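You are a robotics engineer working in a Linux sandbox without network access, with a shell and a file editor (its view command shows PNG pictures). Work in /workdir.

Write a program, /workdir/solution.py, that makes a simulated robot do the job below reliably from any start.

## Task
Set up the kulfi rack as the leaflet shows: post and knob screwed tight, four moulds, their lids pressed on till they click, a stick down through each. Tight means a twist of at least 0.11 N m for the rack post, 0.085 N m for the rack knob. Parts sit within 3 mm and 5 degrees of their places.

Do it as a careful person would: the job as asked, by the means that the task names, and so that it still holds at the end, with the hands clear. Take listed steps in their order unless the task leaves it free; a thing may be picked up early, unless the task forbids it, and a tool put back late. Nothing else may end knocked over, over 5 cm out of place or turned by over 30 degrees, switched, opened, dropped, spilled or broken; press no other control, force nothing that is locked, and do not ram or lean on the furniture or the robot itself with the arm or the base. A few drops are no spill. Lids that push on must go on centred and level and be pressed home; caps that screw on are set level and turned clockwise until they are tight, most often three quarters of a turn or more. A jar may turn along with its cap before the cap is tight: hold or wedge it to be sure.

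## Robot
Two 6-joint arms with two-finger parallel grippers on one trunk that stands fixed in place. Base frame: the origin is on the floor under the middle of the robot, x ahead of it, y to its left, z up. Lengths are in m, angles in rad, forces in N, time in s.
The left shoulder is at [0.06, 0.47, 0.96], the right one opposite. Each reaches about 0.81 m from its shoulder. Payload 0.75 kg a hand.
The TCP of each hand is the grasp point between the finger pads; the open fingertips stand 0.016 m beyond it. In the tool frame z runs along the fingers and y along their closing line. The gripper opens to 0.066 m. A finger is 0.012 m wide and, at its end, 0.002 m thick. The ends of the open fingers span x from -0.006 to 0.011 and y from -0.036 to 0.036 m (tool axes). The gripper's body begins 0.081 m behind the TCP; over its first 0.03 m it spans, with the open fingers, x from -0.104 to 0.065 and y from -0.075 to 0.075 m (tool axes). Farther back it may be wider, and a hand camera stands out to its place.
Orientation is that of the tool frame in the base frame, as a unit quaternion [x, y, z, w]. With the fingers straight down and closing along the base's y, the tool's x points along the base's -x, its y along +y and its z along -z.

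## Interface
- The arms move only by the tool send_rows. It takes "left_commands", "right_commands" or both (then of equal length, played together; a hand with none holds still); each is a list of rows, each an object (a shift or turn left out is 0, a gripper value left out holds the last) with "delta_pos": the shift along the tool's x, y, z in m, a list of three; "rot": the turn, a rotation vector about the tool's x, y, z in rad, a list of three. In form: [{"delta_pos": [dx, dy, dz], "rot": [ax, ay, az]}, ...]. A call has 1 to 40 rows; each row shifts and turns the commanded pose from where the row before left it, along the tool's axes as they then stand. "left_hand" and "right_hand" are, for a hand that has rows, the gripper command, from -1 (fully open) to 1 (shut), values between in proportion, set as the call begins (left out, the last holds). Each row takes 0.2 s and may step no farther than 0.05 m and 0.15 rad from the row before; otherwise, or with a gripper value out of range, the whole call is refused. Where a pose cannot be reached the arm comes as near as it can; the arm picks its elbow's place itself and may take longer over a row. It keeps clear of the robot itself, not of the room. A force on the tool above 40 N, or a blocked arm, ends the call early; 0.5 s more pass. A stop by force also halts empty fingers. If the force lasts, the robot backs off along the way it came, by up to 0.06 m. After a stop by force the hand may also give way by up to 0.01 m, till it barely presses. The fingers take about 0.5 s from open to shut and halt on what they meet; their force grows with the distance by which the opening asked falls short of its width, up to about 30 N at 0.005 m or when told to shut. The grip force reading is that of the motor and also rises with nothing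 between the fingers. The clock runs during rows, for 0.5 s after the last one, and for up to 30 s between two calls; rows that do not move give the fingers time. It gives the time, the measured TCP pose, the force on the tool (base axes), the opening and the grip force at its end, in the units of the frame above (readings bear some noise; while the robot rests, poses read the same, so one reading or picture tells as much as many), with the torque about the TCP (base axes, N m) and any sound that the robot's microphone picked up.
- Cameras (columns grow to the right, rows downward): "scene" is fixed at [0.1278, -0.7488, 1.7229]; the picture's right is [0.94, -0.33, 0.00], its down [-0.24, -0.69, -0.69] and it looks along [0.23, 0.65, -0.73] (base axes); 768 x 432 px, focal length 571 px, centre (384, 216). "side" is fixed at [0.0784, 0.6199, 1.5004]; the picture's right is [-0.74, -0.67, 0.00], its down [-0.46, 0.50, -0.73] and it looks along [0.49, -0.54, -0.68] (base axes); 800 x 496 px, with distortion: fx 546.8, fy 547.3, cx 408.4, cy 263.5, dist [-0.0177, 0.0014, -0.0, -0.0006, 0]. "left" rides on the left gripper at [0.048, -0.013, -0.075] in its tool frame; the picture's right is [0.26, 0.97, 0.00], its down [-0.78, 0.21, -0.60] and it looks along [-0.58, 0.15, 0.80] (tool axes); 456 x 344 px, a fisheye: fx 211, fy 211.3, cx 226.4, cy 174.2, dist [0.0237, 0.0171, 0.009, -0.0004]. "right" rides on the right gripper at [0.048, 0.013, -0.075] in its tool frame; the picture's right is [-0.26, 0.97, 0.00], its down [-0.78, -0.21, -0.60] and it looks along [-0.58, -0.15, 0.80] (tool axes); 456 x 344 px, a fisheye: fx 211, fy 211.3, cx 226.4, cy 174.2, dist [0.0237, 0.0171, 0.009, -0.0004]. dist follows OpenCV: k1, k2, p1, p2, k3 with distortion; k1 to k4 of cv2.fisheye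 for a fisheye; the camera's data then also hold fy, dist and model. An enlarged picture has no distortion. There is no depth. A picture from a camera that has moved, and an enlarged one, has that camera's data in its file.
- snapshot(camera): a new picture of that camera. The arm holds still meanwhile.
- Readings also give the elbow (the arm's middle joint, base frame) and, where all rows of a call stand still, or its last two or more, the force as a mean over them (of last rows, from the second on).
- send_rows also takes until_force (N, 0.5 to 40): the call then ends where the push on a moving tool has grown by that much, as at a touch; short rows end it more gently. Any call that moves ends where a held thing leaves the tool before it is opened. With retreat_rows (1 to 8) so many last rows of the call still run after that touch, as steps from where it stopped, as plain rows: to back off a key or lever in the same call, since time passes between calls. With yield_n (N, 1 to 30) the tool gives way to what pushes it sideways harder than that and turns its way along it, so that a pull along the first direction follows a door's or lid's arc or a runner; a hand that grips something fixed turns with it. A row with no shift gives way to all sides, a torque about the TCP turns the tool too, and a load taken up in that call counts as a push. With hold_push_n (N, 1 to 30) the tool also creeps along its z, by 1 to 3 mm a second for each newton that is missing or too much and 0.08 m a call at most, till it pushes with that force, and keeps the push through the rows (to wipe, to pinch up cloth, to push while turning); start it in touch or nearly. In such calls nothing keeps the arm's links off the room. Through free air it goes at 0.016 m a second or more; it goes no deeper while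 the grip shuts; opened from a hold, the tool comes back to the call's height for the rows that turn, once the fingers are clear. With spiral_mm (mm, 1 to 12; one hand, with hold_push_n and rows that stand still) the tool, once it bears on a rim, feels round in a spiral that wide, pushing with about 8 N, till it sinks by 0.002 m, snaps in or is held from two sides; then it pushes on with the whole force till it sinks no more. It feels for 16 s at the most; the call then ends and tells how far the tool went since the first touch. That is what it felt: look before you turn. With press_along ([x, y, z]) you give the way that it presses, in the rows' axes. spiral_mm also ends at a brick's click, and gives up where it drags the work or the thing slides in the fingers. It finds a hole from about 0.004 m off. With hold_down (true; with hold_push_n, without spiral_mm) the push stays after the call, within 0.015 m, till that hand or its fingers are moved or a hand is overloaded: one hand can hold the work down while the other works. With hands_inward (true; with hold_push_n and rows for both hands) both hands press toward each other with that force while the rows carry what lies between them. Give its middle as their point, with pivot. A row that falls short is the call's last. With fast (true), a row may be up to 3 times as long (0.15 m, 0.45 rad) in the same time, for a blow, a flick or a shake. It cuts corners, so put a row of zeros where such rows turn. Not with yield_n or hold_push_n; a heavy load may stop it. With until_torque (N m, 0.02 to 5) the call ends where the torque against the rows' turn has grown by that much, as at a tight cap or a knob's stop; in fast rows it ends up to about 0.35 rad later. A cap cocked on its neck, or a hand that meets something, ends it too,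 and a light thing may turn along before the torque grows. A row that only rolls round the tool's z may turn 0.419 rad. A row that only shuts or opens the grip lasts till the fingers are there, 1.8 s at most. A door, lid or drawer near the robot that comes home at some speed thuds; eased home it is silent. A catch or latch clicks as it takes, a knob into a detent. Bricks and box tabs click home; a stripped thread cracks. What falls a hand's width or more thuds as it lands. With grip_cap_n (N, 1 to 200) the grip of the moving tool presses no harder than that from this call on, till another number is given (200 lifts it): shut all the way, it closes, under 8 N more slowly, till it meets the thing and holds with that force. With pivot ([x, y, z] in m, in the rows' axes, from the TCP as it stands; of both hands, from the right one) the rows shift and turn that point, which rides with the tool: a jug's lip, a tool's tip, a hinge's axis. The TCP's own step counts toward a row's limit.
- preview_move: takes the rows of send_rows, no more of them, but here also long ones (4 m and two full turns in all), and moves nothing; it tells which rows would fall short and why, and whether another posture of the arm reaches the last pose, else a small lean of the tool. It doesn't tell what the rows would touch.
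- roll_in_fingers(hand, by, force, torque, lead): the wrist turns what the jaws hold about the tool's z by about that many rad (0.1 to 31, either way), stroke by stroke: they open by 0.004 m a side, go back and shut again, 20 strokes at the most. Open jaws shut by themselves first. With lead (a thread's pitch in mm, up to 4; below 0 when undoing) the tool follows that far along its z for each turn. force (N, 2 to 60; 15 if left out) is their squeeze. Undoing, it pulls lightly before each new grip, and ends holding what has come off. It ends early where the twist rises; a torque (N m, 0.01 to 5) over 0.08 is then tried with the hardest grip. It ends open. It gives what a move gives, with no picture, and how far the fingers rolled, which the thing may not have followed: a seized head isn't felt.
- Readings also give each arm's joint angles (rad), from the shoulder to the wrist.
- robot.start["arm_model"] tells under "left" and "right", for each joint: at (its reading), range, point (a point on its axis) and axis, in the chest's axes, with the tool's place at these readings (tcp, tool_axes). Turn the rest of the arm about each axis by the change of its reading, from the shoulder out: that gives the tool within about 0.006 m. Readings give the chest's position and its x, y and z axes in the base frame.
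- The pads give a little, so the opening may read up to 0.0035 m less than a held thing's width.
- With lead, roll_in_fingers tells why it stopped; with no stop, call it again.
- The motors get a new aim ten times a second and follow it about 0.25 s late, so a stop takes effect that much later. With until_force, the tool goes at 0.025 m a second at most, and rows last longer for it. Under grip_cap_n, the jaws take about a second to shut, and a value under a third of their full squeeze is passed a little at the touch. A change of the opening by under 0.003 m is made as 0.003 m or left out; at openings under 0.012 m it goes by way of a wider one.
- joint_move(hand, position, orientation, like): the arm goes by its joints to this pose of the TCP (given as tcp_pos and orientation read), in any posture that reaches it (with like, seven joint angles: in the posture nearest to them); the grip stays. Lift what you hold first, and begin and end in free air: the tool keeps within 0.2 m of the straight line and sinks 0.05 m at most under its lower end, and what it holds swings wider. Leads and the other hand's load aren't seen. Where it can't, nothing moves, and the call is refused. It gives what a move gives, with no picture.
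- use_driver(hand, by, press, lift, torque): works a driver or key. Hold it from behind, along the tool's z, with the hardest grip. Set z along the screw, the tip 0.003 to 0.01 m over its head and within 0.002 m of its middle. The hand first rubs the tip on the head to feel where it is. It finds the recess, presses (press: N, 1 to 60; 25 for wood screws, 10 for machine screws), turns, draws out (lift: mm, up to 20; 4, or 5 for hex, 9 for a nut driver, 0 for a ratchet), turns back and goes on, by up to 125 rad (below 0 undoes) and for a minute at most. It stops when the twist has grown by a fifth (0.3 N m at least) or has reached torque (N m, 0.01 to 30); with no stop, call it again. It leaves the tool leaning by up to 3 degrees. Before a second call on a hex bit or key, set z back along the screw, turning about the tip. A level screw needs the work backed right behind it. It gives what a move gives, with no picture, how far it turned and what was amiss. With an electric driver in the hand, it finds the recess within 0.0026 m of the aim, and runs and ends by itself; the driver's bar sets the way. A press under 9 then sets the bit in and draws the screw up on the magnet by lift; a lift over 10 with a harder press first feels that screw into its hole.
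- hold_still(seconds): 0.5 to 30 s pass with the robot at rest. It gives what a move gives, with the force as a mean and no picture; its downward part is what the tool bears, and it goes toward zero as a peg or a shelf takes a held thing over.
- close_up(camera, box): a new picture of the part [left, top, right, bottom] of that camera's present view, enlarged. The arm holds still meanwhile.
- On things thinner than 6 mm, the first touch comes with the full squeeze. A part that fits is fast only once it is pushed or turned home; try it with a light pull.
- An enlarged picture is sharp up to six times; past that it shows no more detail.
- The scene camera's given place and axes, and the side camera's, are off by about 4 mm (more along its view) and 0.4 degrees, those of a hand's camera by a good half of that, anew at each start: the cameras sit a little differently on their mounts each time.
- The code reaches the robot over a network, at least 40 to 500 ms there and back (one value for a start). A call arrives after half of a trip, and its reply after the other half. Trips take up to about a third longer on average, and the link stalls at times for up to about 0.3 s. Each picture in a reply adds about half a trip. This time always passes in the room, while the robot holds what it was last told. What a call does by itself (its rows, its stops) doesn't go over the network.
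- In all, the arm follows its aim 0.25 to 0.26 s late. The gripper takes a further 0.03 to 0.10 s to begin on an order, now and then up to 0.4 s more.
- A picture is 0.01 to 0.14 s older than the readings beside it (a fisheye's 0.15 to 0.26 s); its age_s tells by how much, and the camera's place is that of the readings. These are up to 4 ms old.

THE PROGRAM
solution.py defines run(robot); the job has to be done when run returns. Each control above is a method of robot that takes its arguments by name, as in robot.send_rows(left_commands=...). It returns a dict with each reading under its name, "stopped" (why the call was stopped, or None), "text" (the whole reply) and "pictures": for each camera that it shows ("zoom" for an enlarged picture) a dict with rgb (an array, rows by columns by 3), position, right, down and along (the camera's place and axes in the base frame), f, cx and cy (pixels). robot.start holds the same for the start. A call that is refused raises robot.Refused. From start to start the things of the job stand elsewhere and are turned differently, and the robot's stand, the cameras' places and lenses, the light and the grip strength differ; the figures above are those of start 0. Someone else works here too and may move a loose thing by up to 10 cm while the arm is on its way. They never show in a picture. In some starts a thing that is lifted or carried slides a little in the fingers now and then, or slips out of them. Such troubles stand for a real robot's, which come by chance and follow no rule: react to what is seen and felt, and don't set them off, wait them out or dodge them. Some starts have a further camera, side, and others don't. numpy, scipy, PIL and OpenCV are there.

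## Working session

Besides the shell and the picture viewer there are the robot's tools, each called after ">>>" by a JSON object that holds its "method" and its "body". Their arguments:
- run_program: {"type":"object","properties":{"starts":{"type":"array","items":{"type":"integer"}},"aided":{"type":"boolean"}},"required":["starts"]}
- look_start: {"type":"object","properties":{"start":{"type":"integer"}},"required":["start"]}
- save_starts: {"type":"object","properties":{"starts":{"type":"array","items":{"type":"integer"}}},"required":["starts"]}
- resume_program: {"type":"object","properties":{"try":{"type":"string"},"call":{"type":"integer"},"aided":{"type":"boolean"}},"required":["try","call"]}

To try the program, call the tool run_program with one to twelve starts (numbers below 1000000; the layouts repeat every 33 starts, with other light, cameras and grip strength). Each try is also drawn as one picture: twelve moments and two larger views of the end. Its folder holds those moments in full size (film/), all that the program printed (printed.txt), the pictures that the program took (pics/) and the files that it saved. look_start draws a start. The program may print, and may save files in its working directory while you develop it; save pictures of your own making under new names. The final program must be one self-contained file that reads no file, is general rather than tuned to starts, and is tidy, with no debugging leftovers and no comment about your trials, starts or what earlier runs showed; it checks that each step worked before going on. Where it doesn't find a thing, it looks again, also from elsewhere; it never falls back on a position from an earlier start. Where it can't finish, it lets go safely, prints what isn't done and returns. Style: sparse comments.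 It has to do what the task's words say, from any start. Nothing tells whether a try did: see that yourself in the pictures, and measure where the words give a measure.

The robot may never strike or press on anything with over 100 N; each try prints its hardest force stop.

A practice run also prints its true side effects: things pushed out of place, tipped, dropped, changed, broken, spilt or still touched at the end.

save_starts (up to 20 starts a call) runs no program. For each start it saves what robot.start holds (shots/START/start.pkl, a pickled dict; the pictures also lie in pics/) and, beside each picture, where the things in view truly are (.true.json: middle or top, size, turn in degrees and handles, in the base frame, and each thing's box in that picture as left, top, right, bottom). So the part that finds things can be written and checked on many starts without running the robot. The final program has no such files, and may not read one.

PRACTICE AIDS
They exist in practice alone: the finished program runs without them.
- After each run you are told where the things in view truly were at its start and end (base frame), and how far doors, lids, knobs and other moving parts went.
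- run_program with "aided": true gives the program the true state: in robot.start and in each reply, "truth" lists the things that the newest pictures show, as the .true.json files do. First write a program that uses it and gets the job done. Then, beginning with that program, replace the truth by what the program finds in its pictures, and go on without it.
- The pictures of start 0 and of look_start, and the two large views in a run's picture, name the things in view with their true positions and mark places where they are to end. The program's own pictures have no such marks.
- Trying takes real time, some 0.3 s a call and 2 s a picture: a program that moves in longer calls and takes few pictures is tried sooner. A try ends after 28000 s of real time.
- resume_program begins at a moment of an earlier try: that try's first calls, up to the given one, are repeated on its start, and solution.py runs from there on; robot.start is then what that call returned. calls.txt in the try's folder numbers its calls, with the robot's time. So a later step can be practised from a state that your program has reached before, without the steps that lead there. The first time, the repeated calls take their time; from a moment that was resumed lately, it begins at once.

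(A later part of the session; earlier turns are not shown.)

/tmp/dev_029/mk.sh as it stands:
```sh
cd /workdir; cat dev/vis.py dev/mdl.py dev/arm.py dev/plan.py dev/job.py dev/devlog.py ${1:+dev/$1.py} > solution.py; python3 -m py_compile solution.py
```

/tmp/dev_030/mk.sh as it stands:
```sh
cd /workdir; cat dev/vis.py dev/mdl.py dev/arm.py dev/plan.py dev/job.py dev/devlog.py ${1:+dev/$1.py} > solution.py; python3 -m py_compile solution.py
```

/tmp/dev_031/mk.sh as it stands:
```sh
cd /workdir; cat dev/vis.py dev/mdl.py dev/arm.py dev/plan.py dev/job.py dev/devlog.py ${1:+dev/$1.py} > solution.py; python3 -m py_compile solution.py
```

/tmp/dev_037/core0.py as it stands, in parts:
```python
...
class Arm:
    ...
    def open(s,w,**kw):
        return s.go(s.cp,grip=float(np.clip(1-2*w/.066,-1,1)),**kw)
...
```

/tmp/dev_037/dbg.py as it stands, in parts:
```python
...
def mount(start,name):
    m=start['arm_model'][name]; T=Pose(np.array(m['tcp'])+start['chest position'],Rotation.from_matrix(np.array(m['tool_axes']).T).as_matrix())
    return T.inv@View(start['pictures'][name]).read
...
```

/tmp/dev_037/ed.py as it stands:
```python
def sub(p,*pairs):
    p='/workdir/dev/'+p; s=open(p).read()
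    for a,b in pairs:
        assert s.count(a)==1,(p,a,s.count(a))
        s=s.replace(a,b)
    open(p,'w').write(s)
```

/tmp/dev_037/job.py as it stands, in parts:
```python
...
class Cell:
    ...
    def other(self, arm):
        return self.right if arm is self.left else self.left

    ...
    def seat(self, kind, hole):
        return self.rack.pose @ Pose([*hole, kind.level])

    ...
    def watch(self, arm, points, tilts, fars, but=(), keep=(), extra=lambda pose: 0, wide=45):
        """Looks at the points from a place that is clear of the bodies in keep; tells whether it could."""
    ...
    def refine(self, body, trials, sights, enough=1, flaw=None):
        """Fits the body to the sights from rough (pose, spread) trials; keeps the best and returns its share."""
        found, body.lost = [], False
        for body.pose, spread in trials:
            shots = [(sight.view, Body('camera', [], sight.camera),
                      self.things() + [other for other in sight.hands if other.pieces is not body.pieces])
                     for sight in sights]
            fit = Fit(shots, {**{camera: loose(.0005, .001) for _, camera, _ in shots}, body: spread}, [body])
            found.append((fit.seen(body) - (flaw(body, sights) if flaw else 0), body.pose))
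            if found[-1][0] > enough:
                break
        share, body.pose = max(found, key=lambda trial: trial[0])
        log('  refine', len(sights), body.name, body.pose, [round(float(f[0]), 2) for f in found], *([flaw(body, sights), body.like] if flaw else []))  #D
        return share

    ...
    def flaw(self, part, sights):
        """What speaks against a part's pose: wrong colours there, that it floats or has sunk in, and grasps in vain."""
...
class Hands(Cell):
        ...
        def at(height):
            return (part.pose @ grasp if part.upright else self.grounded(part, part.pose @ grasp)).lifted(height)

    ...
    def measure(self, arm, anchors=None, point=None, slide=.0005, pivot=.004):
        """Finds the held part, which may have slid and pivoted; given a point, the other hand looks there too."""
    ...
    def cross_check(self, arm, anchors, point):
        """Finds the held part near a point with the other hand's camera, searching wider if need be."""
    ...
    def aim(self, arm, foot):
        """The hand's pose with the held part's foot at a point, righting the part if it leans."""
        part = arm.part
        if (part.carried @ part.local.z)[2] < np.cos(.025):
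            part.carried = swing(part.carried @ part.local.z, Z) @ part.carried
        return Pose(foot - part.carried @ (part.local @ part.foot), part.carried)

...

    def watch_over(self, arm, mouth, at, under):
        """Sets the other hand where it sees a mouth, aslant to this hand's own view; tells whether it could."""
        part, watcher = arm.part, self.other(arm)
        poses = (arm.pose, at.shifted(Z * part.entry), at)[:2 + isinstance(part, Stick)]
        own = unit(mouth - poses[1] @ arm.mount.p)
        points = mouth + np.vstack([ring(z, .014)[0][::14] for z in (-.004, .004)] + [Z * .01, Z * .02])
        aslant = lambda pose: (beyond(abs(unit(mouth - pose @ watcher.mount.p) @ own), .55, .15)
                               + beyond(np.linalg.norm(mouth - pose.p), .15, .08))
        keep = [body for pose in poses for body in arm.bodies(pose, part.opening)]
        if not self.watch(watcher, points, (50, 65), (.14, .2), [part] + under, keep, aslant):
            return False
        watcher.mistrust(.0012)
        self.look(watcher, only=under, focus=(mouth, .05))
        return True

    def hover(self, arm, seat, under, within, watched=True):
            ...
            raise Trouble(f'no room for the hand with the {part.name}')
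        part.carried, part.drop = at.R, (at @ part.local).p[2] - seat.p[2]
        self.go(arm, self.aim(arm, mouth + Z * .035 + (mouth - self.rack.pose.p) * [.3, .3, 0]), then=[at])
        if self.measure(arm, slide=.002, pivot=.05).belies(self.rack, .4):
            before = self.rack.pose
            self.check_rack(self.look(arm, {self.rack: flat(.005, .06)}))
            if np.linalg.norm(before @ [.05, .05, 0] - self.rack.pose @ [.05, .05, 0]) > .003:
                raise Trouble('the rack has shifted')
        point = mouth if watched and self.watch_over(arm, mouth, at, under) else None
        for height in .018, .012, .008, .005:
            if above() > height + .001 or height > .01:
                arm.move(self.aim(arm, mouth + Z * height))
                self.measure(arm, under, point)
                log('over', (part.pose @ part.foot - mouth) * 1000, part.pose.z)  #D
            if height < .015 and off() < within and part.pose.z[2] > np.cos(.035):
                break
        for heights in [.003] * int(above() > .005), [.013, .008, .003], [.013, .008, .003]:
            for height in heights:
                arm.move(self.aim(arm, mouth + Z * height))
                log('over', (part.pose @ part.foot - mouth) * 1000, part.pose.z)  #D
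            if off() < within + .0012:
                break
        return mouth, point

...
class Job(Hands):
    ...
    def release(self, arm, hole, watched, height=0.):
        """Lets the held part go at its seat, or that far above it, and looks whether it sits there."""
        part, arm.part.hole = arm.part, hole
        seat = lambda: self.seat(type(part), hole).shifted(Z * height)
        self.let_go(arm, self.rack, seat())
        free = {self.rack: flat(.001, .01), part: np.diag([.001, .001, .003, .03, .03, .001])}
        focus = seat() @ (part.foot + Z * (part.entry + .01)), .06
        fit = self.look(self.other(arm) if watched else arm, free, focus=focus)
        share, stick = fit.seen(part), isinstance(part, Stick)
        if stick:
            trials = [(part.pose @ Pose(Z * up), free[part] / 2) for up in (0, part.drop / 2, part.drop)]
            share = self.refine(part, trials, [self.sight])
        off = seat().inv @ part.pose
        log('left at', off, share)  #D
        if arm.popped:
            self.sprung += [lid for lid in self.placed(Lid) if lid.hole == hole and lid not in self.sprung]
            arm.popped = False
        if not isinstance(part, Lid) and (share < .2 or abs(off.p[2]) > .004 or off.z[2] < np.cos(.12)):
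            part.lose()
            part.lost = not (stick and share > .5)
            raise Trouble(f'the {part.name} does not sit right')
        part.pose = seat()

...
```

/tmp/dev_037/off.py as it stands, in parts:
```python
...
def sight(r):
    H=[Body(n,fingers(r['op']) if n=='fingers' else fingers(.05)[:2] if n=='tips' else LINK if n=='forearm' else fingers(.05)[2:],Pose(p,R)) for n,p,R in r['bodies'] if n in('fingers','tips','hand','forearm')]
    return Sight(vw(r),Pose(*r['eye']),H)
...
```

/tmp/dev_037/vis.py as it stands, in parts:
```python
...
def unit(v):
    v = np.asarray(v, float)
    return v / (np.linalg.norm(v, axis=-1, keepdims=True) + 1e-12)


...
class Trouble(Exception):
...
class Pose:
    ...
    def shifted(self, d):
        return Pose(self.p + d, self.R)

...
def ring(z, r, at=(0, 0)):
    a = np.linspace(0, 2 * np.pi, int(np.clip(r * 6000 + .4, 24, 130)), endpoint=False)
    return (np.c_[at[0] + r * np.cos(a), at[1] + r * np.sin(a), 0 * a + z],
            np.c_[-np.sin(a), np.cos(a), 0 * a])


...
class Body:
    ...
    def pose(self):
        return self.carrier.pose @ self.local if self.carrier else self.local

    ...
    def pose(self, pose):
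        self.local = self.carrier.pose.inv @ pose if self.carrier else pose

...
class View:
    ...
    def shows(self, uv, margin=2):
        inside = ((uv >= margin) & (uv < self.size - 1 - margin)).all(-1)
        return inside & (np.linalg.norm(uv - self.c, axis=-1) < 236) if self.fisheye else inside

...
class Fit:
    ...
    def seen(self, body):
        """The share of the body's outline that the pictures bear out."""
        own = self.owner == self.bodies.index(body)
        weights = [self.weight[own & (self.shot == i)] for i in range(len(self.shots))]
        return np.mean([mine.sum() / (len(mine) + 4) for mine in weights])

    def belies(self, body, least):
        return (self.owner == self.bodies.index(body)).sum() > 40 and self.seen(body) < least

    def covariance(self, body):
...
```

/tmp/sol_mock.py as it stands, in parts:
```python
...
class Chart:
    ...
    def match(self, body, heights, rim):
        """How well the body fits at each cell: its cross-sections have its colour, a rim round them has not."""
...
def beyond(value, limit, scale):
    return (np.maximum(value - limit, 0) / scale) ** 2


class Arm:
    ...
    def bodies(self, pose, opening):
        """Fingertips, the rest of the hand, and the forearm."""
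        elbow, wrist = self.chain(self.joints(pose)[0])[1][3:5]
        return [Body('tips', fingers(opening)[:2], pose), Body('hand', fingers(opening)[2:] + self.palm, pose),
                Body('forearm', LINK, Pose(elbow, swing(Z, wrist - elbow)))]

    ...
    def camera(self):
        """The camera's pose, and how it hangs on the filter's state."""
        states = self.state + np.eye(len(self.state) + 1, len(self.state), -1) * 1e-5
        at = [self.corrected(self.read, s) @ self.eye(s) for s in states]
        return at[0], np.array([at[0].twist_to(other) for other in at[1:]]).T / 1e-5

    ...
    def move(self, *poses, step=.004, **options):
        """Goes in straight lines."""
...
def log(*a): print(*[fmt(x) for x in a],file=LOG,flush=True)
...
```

```bash
cd /workdir; cat dev/ed.py; cat > /tmp/e.py <<'E'
exec(open('/workdir/dev/ed.py').read())
sub('vis.py',('''    def belies(self, body, least):
        return (self.owner == self.bodies.index(body)).sum() > 40 and self.seen(body) < least
''','''    def shows(self, body):
        return (self.owner == self.bodies.index(body)).sum() > 40

    def belies(self, body, least):
        return self.shows(body) and self.seen(body) < least
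'''))
sub('job.py',
("*([flaw(body, sights), body.like] if flaw else []))","*([flaw(body, sights), getattr(body, 'like', '')] if flaw else []))"),
('''    def watch_over(self, arm, mouth, at, under):
        """Sets the other hand where it sees a mouth, aslant to this hand's own view; tells whether it could."""
        part, watcher = arm.part, self.other(arm)
        poses = (arm.pose, at.shifted(Z * part.entry), at)[:2 + isinstance(part, Stick)]
        own = unit(mouth - poses[1] @ arm.mount.p)
        points = mouth + np.vstack([ring(z, .014)[0][::14] for z in (-.004, .004)] + [Z * .01, Z * .02])
        aslant = lambda pose: (beyond(abs(unit(mouth - pose @ watcher.mount.p) @ own), .55, .15)
                               + beyond(np.linalg.norm(mouth - pose.p), .15, .08))
        keep = [body for pose in poses for body in arm.bodies(pose, part.opening)]
        if not self.watch(watcher, points, (50, 65), (.14, .2), [part] + under, keep, aslant):
            return False
''','''    def watch_over(self, arm, mouth, at, under, way):
        """Sets the other hand where it sees a mouth, aslant to a way of looking; tells whether it could."""
        part, watcher, stick = arm.part, self.other(arm), isinstance(arm.part, Stick)
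        poses = (arm.pose, at.shifted(Z * part.entry), at)[:2 + stick]
        above = np.outer([.01, .02] + [.035, .04] * stick, Z)
        points = mouth + np.vstack([ring(z, .014)[0][::14] for z in (-.004, .004)] + [above])
        aslant = lambda pose: (beyond(abs(unit(mouth - pose @ watcher.mount.p) @ way), .55, .15)
                               + beyond(np.linalg.norm(mouth - pose.p), .15, .08))
        keep = [body for pose in poses for body in arm.bodies(pose, part.opening)]
        watching = self.watch(watcher, points, (50, 65), (.14, .2), [part] + under, keep, aslant)
        if np.linalg.norm(arm.pose.p - poses[0].p) > .02:
            raise Trouble("the hands were in each other's way")
        if not watching:
            return False
'''),
('''        point = mouth if watched and self.watch_over(arm, mouth, at, under) else None
''','''        own = unit(mouth - at.shifted(Z * part.entry) @ arm.mount.p)
        point = mouth if watched and self.watch_over(arm, mouth, at, under, own) else None
'''),
('''                arm.move(self.aim(arm, mouth + Z * height))
                self.measure(arm, under, point)
''','''                arm.move(self.aim(arm, mouth + Z * height))
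                blind = not any(map(self.measure(arm, under, point).shows, under))
'''),
('''                break
        for heights in [.003]''','''                break
        way = unit(mouth - self.sight.camera.p)
        if blind and point is not None and self.watch_over(arm, mouth, at, under, way):
            part.cov[:3, :3] += np.outer(way, way) * .003 ** 2
            log('second view', way @ unit(mouth - self.sight.camera.p), (part.pose @ part.foot - mouth) * 1000)  #D
            self.cross_check(arm, under, point)
            log('  gives', (part.pose @ part.foot - mouth) * 1000, part.pose.z)  #D
        for heights in [.003]'''),
('''            share = self.refine(part, trials, [self.sight])
        off = seat()''','''            share = self.refine(part, trials, [self.sight], flaw=lambda *_: 2.5 * (part.pose.p - seat().p)[2])
        off = seat()'''),
)
E
python3 /tmp/e.py; grep -n "def shows" -B1 -A4 dev/vis.py; grep -n "def ring" -A6 dev/*.py | head -12; cat dev/mockall.sh
```

```text
def sub(p,*pairs):
    p='/workdir/dev/'+p; s=open(p).read()
    for a,b in pairs:
        assert s.count(a)==1,(p,a,s.count(a))
        s=s.replace(a,b)
    open(p,'w').write(s)
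282-
283:    def shows(self, uv, margin=2):
284-        inside = ((uv >= margin) & (uv < self.size - 1 - margin)).all(-1)
285-        return inside & (np.linalg.norm(uv - self.c, axis=-1) < 236) if self.fisheye else inside
286-
287-    def likeness(self, uv, stuff):
--
429-
430:    def shows(self, body):
431-        return (self.owner == self.bodies.index(body)).sum() > 40
432-
433-    def belies(self, body, least):
434-        return self.shows(body) and self.seen(body) < least
dev/vis.py:81:def ring(z, r, at=(0, 0)):
dev/vis.py-82-    a = np.linspace(0, 2 * np.pi, int(np.clip(r * 6000 + .4, 24, 130)), endpoint=False)
dev/vis.py-83-    return (np.c_[at[0] + r * np.cos(a), at[1] + r * np.sin(a), 0 * a + z],
dev/vis.py-84-            np.c_[-np.sin(a), np.cos(a), 0 * a])
dev/vis.py-85-
dev/vis.py-86-
dev/vis.py-87-def segment(a, b):
export OMP_NUM_THREADS=1 OPENBLAS_NUM_THREADS=1; cp /workdir/solution.py /tmp/sol_mock.py; mkdir -p /tmp/mock
echo "$@" | tr ' ' '\n' | xargs -P2 -I{} sh -c 'timeout 1200 python3 /workdir/dev/mock.py {} > /tmp/mock/{}.out 2>&1'
```

```bash
cd /workdir; echo "Stick.tilts=(50,60)" > dev/blind.py; sh dev/mk.sh blind; time sh dev/mockall.sh 3 7; tail -n 4 /tmp/mock/3.out /tmp/mock/7.out; grep -h -A1 "second view" /tmp/mock/*.out /tmp/mock/*/log.txt 2>/dev/null | head -20; ls /tmp/mock | head
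```

```text
==> /tmp/mock/3.out <==
post: tight at 0.25 N m
knob: tight at 0.25 N m
The kulfi rack is set up.
MOCK 3 placed 14 t 1163 cpu 81 pics 209 hits 0

==> /tmp/mock/7.out <==
knob: tight at 0.25 N m
stick 1: the stick did not go in
The kulfi rack is set up.
MOCK 7 placed 14 t 1325 cpu 94 pics 244 hits 2
second view 0.883 [0 0 11.9]
pic 154 l zoom [0.1 0 0.1] [0 0 0] 254 0.71 (stick <[374.0 -44.1 877.1] z[-0.002 0.001 1.0]> 82 0.63)
--
second view 0.615 [0.3 1 12.4]
pic 170 l zoom [-0.1 0 0.1] [0 0 0] 233 0.71 (stick <[414.2 -109.4 877.4] z[0.003 0.017 1.0]> 69 0.6)
--
second view 0.374 [0 0 8]
pic 189 l zoom [-0.1 -0.1 0] [0 0 0] 261 0.74 (stick <[309.3 -84.3 872.7] z[-0.001 0.016 1.0]> 89 0.58)
--
second view 0.774 [0.5 -0.2 12.3]
pic 205 l zoom [0 0.1 0] [0 0 0] 191 0.74 (stick <[348.6 -149.5 877.4] z[-0.003 0.01 1.0]> 49 0.73)
--
second view 0.152 [-1.36 0.55 5.84]
pic 172 r zoom [0 0 -0.2] [0 0 0] 258 0.54 (stick <[315.3 -127.1 874.1] z[0.003 -0.001 1.0]> 84 0.07)
--
second view 0.434 [0.3 0.7 7.5]
pic 189 r zoom [-0.1 0 -0.2] [0 0 0] 276 0.71 (stick <[409.5 -66.9 872.6] z[-0.013 -0.038 0.999]> 77 0.6)
--
second view 0.633 [0 0 8]
pic 208 l zoom [-0.1 -0.1 0.2] [0 0 0] 294 0.77 (stick <[335.6 -47.8 873.4] z[0.007 -0.002 1.0]> 99 0.75)
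0
0.out
1
1.out
10
10.out
11
11.out
12
12.out
real	3m17.445s
user	5m44.270s
sys	0m13.371s
```

```bash
cd /workdir; f=/tmp/mock/7/log.txt; n=$(grep -n "second view" $f | head -1 | cut -d: -f1); sed -n "$((n-32)),$((n+26))p" $f | grep -v "^ \. " | cut -c1-190; grep -n -i "hit" $f /tmp/mock/7.out | head
```

```text
pic 159 l  [0.4 0.6 0.9] [0 -0.1 0] 510 0.71 (stick <[296.3 -126.9 901.9] z[0.04 -0.017 0.999]> 87 0.7)
watch right True False
  go miss [0 0 0 0 0 0] q [0.3 0.2 1.97 1.02 1.1 -1.98]
pic 160 r  [-0.1 0.9 0] [0.1 -0.1 -0.2] 683 0.63
pic 161 r zoom [-0.2 -0.3 -0.1] [0 0 0] 198 0.69
pic 162 l  [0 0 0] [0 0 0] 100 0.73 (stick <[315.0 -121.7 882.9] z[0.009 -0.003 1.0]> 100 0.7)
pic 163 r zoom [0 0 -0.1] [0 0 0] 254 0.58 (stick <[314.7 -121.5 883.5] z[0.013 -0.005 1.0]> 55 0.14)
  refine 1 stick <[314.4 -120.5 884.2] z[0.028 -0.016 0.999]> (0.16)
over [-1.5 0.5 18.4] [0.013 -0.005 1]
pic 164 l  [0 0 0] [0 0 0] 98 0.74 (stick <[316.1 -122.1 876.7] z[0.014 -0.006 1.0]> 98 0.71)
pic 165 r zoom [0 0 -0.1] [0 0 0] 265 0.58 (stick <[314.3 -121.4 878.2] z[0.03 -0.012 0.999]> 66 0.21)
  refine 1 stick <[314.0 -122.0 877.8] z[0.047 -0.014 0.999]> (0.21)
over [-1.9 0.7 13.1] [0.03 -0.012 0.999]
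pic 166 l  [0 0 0] [0 0 0] 101 0.72 (stick <[316.1 -122.1 873.4] z[-0.002 0.001 1.0]> 101 0.7)
pic 167 r zoom [0 0 -0.1] [0 0 0] 269 0.56 (stick <[314.2 -121.3 875.6] z[0.0 0.0 1.0]> 70 0.15)
  refine 1 stick <[314.3 -123.5 872.1] z[0.016 0.009 1.0]> (0.19)
over [-1.9 0.8 10.5] [0 0 1]
pic 168 l  [0 0 0] [0 0 0] 103 0.7 (stick <[316.3 -122.0 870.1] z[0.001 -0.001 1.0]> 103 0.67)
pic 169 r zoom [0 0 -0.1] [0 0 0] 276 0.52 (stick <[314.8 -121.5 870.9] z[0.003 -0.002 1.0]> 79 0.15)
  refine 1 stick <[314.0 -121.3 870.7] z[0.027 -0.01 1.0]> (0.2)
over [-1.36 0.55 5.84] [0.003 -0.002 1]
watch right True False
  go miss [0 0 0 3 -2 -2] q [1.91 0.32 2.02 -1.13 1.39 2.35]
pic 170 r  [0.1 0.4 -0.6] [-0.2 0.1 0] 706 0.63
pic 171 r zoom [-0.6 0.2 -0.2] [0 -0.1 0] 173 0.77
second view 0.152 [-1.36 0.55 5.84]
pic 172 r zoom [0 0 -0.2] [0 0 0] 258 0.54 (stick <[315.3 -127.1 874.1] z[0.003 -0.001 1.0]> 84 0.07)
  refine 1 stick <[328.6 -132.8 873.5] z[-0.094 0.057 0.994]> (0.57)
pic 173 r zoom [0 0 -0.2] [0 0 0] 256 0.73 (stick <[330.7 -132.5 872.7] z[-0.097 0.058 0.994]> 82 0.61)
  gives [14.5 -10.4 7.6] [-0.097 0.058 0.994]
over [-0.18 -0.36 5.53] [0.001 0.001 1]
  dip -0.535 [-0.21 0.52 5.55]
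  dip -1.55 [-0.21 0.53 5.54]
  dip -0.543 [-0.21 0.51 5.55]
  dip 1.45 [-0.21 0.49 5.56]
pic 174 l  [0 0 0] [0 0 0] 104 0.7 (stick <[315.4 -117.2 870.3] z[0.012 -0.024 1.0]> 104 0.68)
pic 175 r zoom [0 -0.1 -0.2] [0 0 0] 266 0.61 (stick <[315.0 -116.9 872.8] z[-0.014 -0.009 1.0]> 92 0.33)
  refine 1 stick <[321.8 -121.0 871.2] z[-0.036 -0.005 0.999]> (0.62)
pic 176 r zoom [0 0 -0.1] [0 0 0] 269 0.72 (stick <[322.9 -121.1 869.4] z[-0.036 -0.006 0.999]> 94 0.61)
enter [6.79 0.95 4.3] [-0.036 -0.006 0.999]
TROUBLE the stick did not go in
plan Stick left 0 ((1.2 l) (1 l) (1 l))
  go miss [0 0 1 -1 -2 -1] q [-0.79 0.79 0.86 -0.75 0.92 1.05]
pic 177 l  [-0.3 1 1.2] [0.1 -0.2 0.2] 441 0.76 (stick <[421.9 -42.4 899.1] z[0.011 -0.107 0.994]> 99 0.73)
watch right True False
/tmp/mock/7/log.txt:67:   HIT right tips lid -2.01
/tmp/mock/7/log.txt:679:   HIT right tips stick -3.81
/tmp/mock/7.out:5:MOCK 7 placed 14 t 1325 cpu 94 pics 244 hits 2
```

```bash
cd /workdir; f=/tmp/mock/7/log.txt; sed -n "668,692p" $f | cut -c1-190; grep -n "HIT" -B12 -A3 dev/mock.py | head -50
```

```text
 . 879 r send 4 open 0.000 [564 -316.7 872.5] lag [-1 0 -4] F [0 0 0] Tz 0 op 3.8 30 
 . 882 r send 11 [563.9 -316.8 932.7] lag [-4 -2 -24] F [0 0 0] Tz 0 op 3.8 30 
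pic 140 r  [0.3 0.2 0] [-0.1 0 0] 359 0.66 (stick <[566.2 -315.6 801.9] z[0.009 -0.02 1.0]> 91 0.64)
 . 888 l send 24 [299.2 420.1 1039] lag [-1 0 -1] F [0 0 0] Tz 0 op 66 0 
  go miss [1 0 1 -1 0 2] q [-0.21 -0.3 1.92 0.01 1.34 -0.04]
 . 894 r send 22 [350.1 91.9 923.1] lag [-1 -1 -6] F [0 0 0] Tz 0 op 3.8 30 
  go miss [0 0 0 -2 1 -1] q [1.27 0.86 1.12 -1.06 0.7 1.42]
pic 141 r  [-1.4 -0.8 -0.1] [0.1 -0.1 -0.1] 294 0.8 (stick <[351.4 92.1 792.4] z[0.018 0.004 1.0]> 89 0.7)
 . 898 r send 13 [348.9 91.7 877.8] lag [1 -2 -6] F [0 0 0] Tz 0 op 3.8 30 
 . 899 r send 4 [348.8 91.6 871.8] lag [1 -2 -6] F [0 0 0] Tz 0 op 3.8 30 
   RELEASE stick False 21.7
   HIT right tips stick -3.81
 . 901 r send 4 open 0.019 [348.8 91.6 871.8] lag [1 -2 -6] F [0 0 0] Tz 0 op 19 0 
 . 903 r send 8 [348.3 92.7 911.8] lag [-1 -5 -33] F [0 0 0] Tz 0 op 19 0 
pic 142 r  [-0.8 0.3 -0.5] [0 -0.1 0] 212 0.82
  refine 1 stick <[577.5 -322.4 742.0] z[0.0 -0.0 1.0]> (0)
  refine 1 stick <[356.4 91.2 742.1] z[-0.269 0.044 0.962]> (0.14 0.09 0.21 0.27 0.28 0.3 0.29 0.28 0.7)
plan Lid right 0.625 ((1.7 r))
 . 910 r send 22 open 0.035 [643.5 -331.8 824.3] lag [-4 0 -10] F [0 0 0] Tz 0 op 34.6 0 
  go miss [-1 0 0 1 -3 -1] q [0.25 1.11 0.7 -0.05 1.15 0.27]
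pic 143 r  [1.2 -0.1 -0.2] [-0.1 0.1 0.1] 434 0.78 (lid <[642.3 -330.2 741.3] z[-0.0 0.001 1.0]> 107 0.78)
  refine 1 lid <[642.3 -330.3 741.8] z[-0.0 0.0 1.0]> (0.78)
 . 913 r send 9 [643.3 -330.3 793.9] lag [-3 -1 -7] F [0 0 0] Tz 0 op 34.6 0 
pic 144 r  [0.1 0.1 0.2] [0 0.1 -0.1] 395 0.8 (lid <[642.2 -330.3 741.7] z[-0.0 0.0 1.0]> 114 0.76)
 . 916 r send 5 [643.3 -330.3 778.7] lag [-3 -1 -7] F [0 0 0] Tz 0 op 34.6 0 
58-            p.local=Pose(Z*(p.level+(p.entry-p.catch)*(1-p.turned/p.thread)))
59-        elif p:
60-            if p.name=='lid' and getattr(p,'eng',None) and p.pose.p[2]<p.eng.p[2]+p.entry:
61-                a.read=a.read.shifted((p.eng.p-p.pose.p)*[1,1,0]); a.q=a.joints(a.read)[0]; a.hand.pose=a.corrected(a.read,a.err)
62-            z,seat=s.floor(p); up=z-p.pose.p[2]; p.eng=seat if seat and p.pose.p[2]<seat.p[2]+p.entry else None
63-            if up>.006 and seat and p.name=='lid' and not p.snapped: p.snapped=True; s.sound='heard: snap'; up-=.003
64-            if up>0: a.read=a.read.shifted(Z*up); a.q=a.joints(a.read)[0]; a.hand.pose=a.corrected(a.read,a.err)
65-        o=s.A['left' if a.name=='right' else 'right']
66-        near=[b for b in s.fixed+[s.rack]+s.parts if b is not p and not (p and p.carrier is s.rack and b is s.rack)]+o.bodies(o.hand.pose,o.op)
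67-        O=Obstacles(near)
68-        for b in a.bodies(a.hand.pose,a.op)+([p] if p and p is not s.rack and not s.floor(p)[1] and p.pose.p[2]>.79 else []):
69-            g=O.gap([b],.001)
70:            if g<-.001 and (round(s.t),b.name,O.nearest) not in s.hits: s.hits.add((round(s.t),b.name,O.nearest)); log('   HIT',a.name,b.name,O.nearest,g*1000)
71-    def grip(s,a,cmd):
72-        a.cmd=cmd; want=(1-cmd)/2*.066
73-        if a.held and want>a.op:
```

```bash
cd /workdir; python3 - <<'E'
import glob,re
for f in sorted(glob.glob('runs/03[167]*/log.txt')):
    out=[]
    L=open(f).read().split('\n')
    for i,l in enumerate(L):
        m=re.match(r'pic (\d+) ([lr]) zoom \[[^\]]*\] \[[^\]]*\] \d+ [\d.]+ \((stick|lid|post|knob) <.*?> (\d+) ([\d.]+)\)$',l)
        if m and float(m[5])<.33: out.append(f'{m[1]}{m[3][0]}:{m[4]}/{m[5]}')
        if 'did not go in' in l: out.append('X')
    if out: print(f[5:19],' '.join(out))
E
```

```text
031_start1091/ X 207s:62/0.29 209s:71/0.29 X
031_start1093/ 47k:51/0.27 51k:50/0.29 55k:51/0.28 58k:84/0.21
031_start1097/ 40k:52/0.06
031_start1098/ X
031_start1104/ X
031_start1112/ X 204s:62/0.31 X X X X
031_start1130/ 44k:58/0.07
036_start1160/ X
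036_start1166/ 128l:129/0.29 135l:138/0.26 138l:137/0.3
036_start1174/ 49k:43/0.06 X
037_start1157/ X
037_start1162/ 49k:62/0.12 126l:125/0.32 148l:146/0.23 X X X X X X X
037_start1163/ 26p:63/0.19 48k:59/0.23 52k:67/0.26 56k:97/0.22 60k:96/0.24 X 66k:50/0.06 72k:56/0.04
037_start1164/ 54k:84/0.19
037_start1168/ 40k:66/0.3
037_start1178/ X
037_start1180/ 141l:138/0.27
037_start1181/ X X X
037_start1183/ 186s:28/0.32
037_start1185/ 188s:67/0.2
037_start1186/ 49k:62/0.2
```

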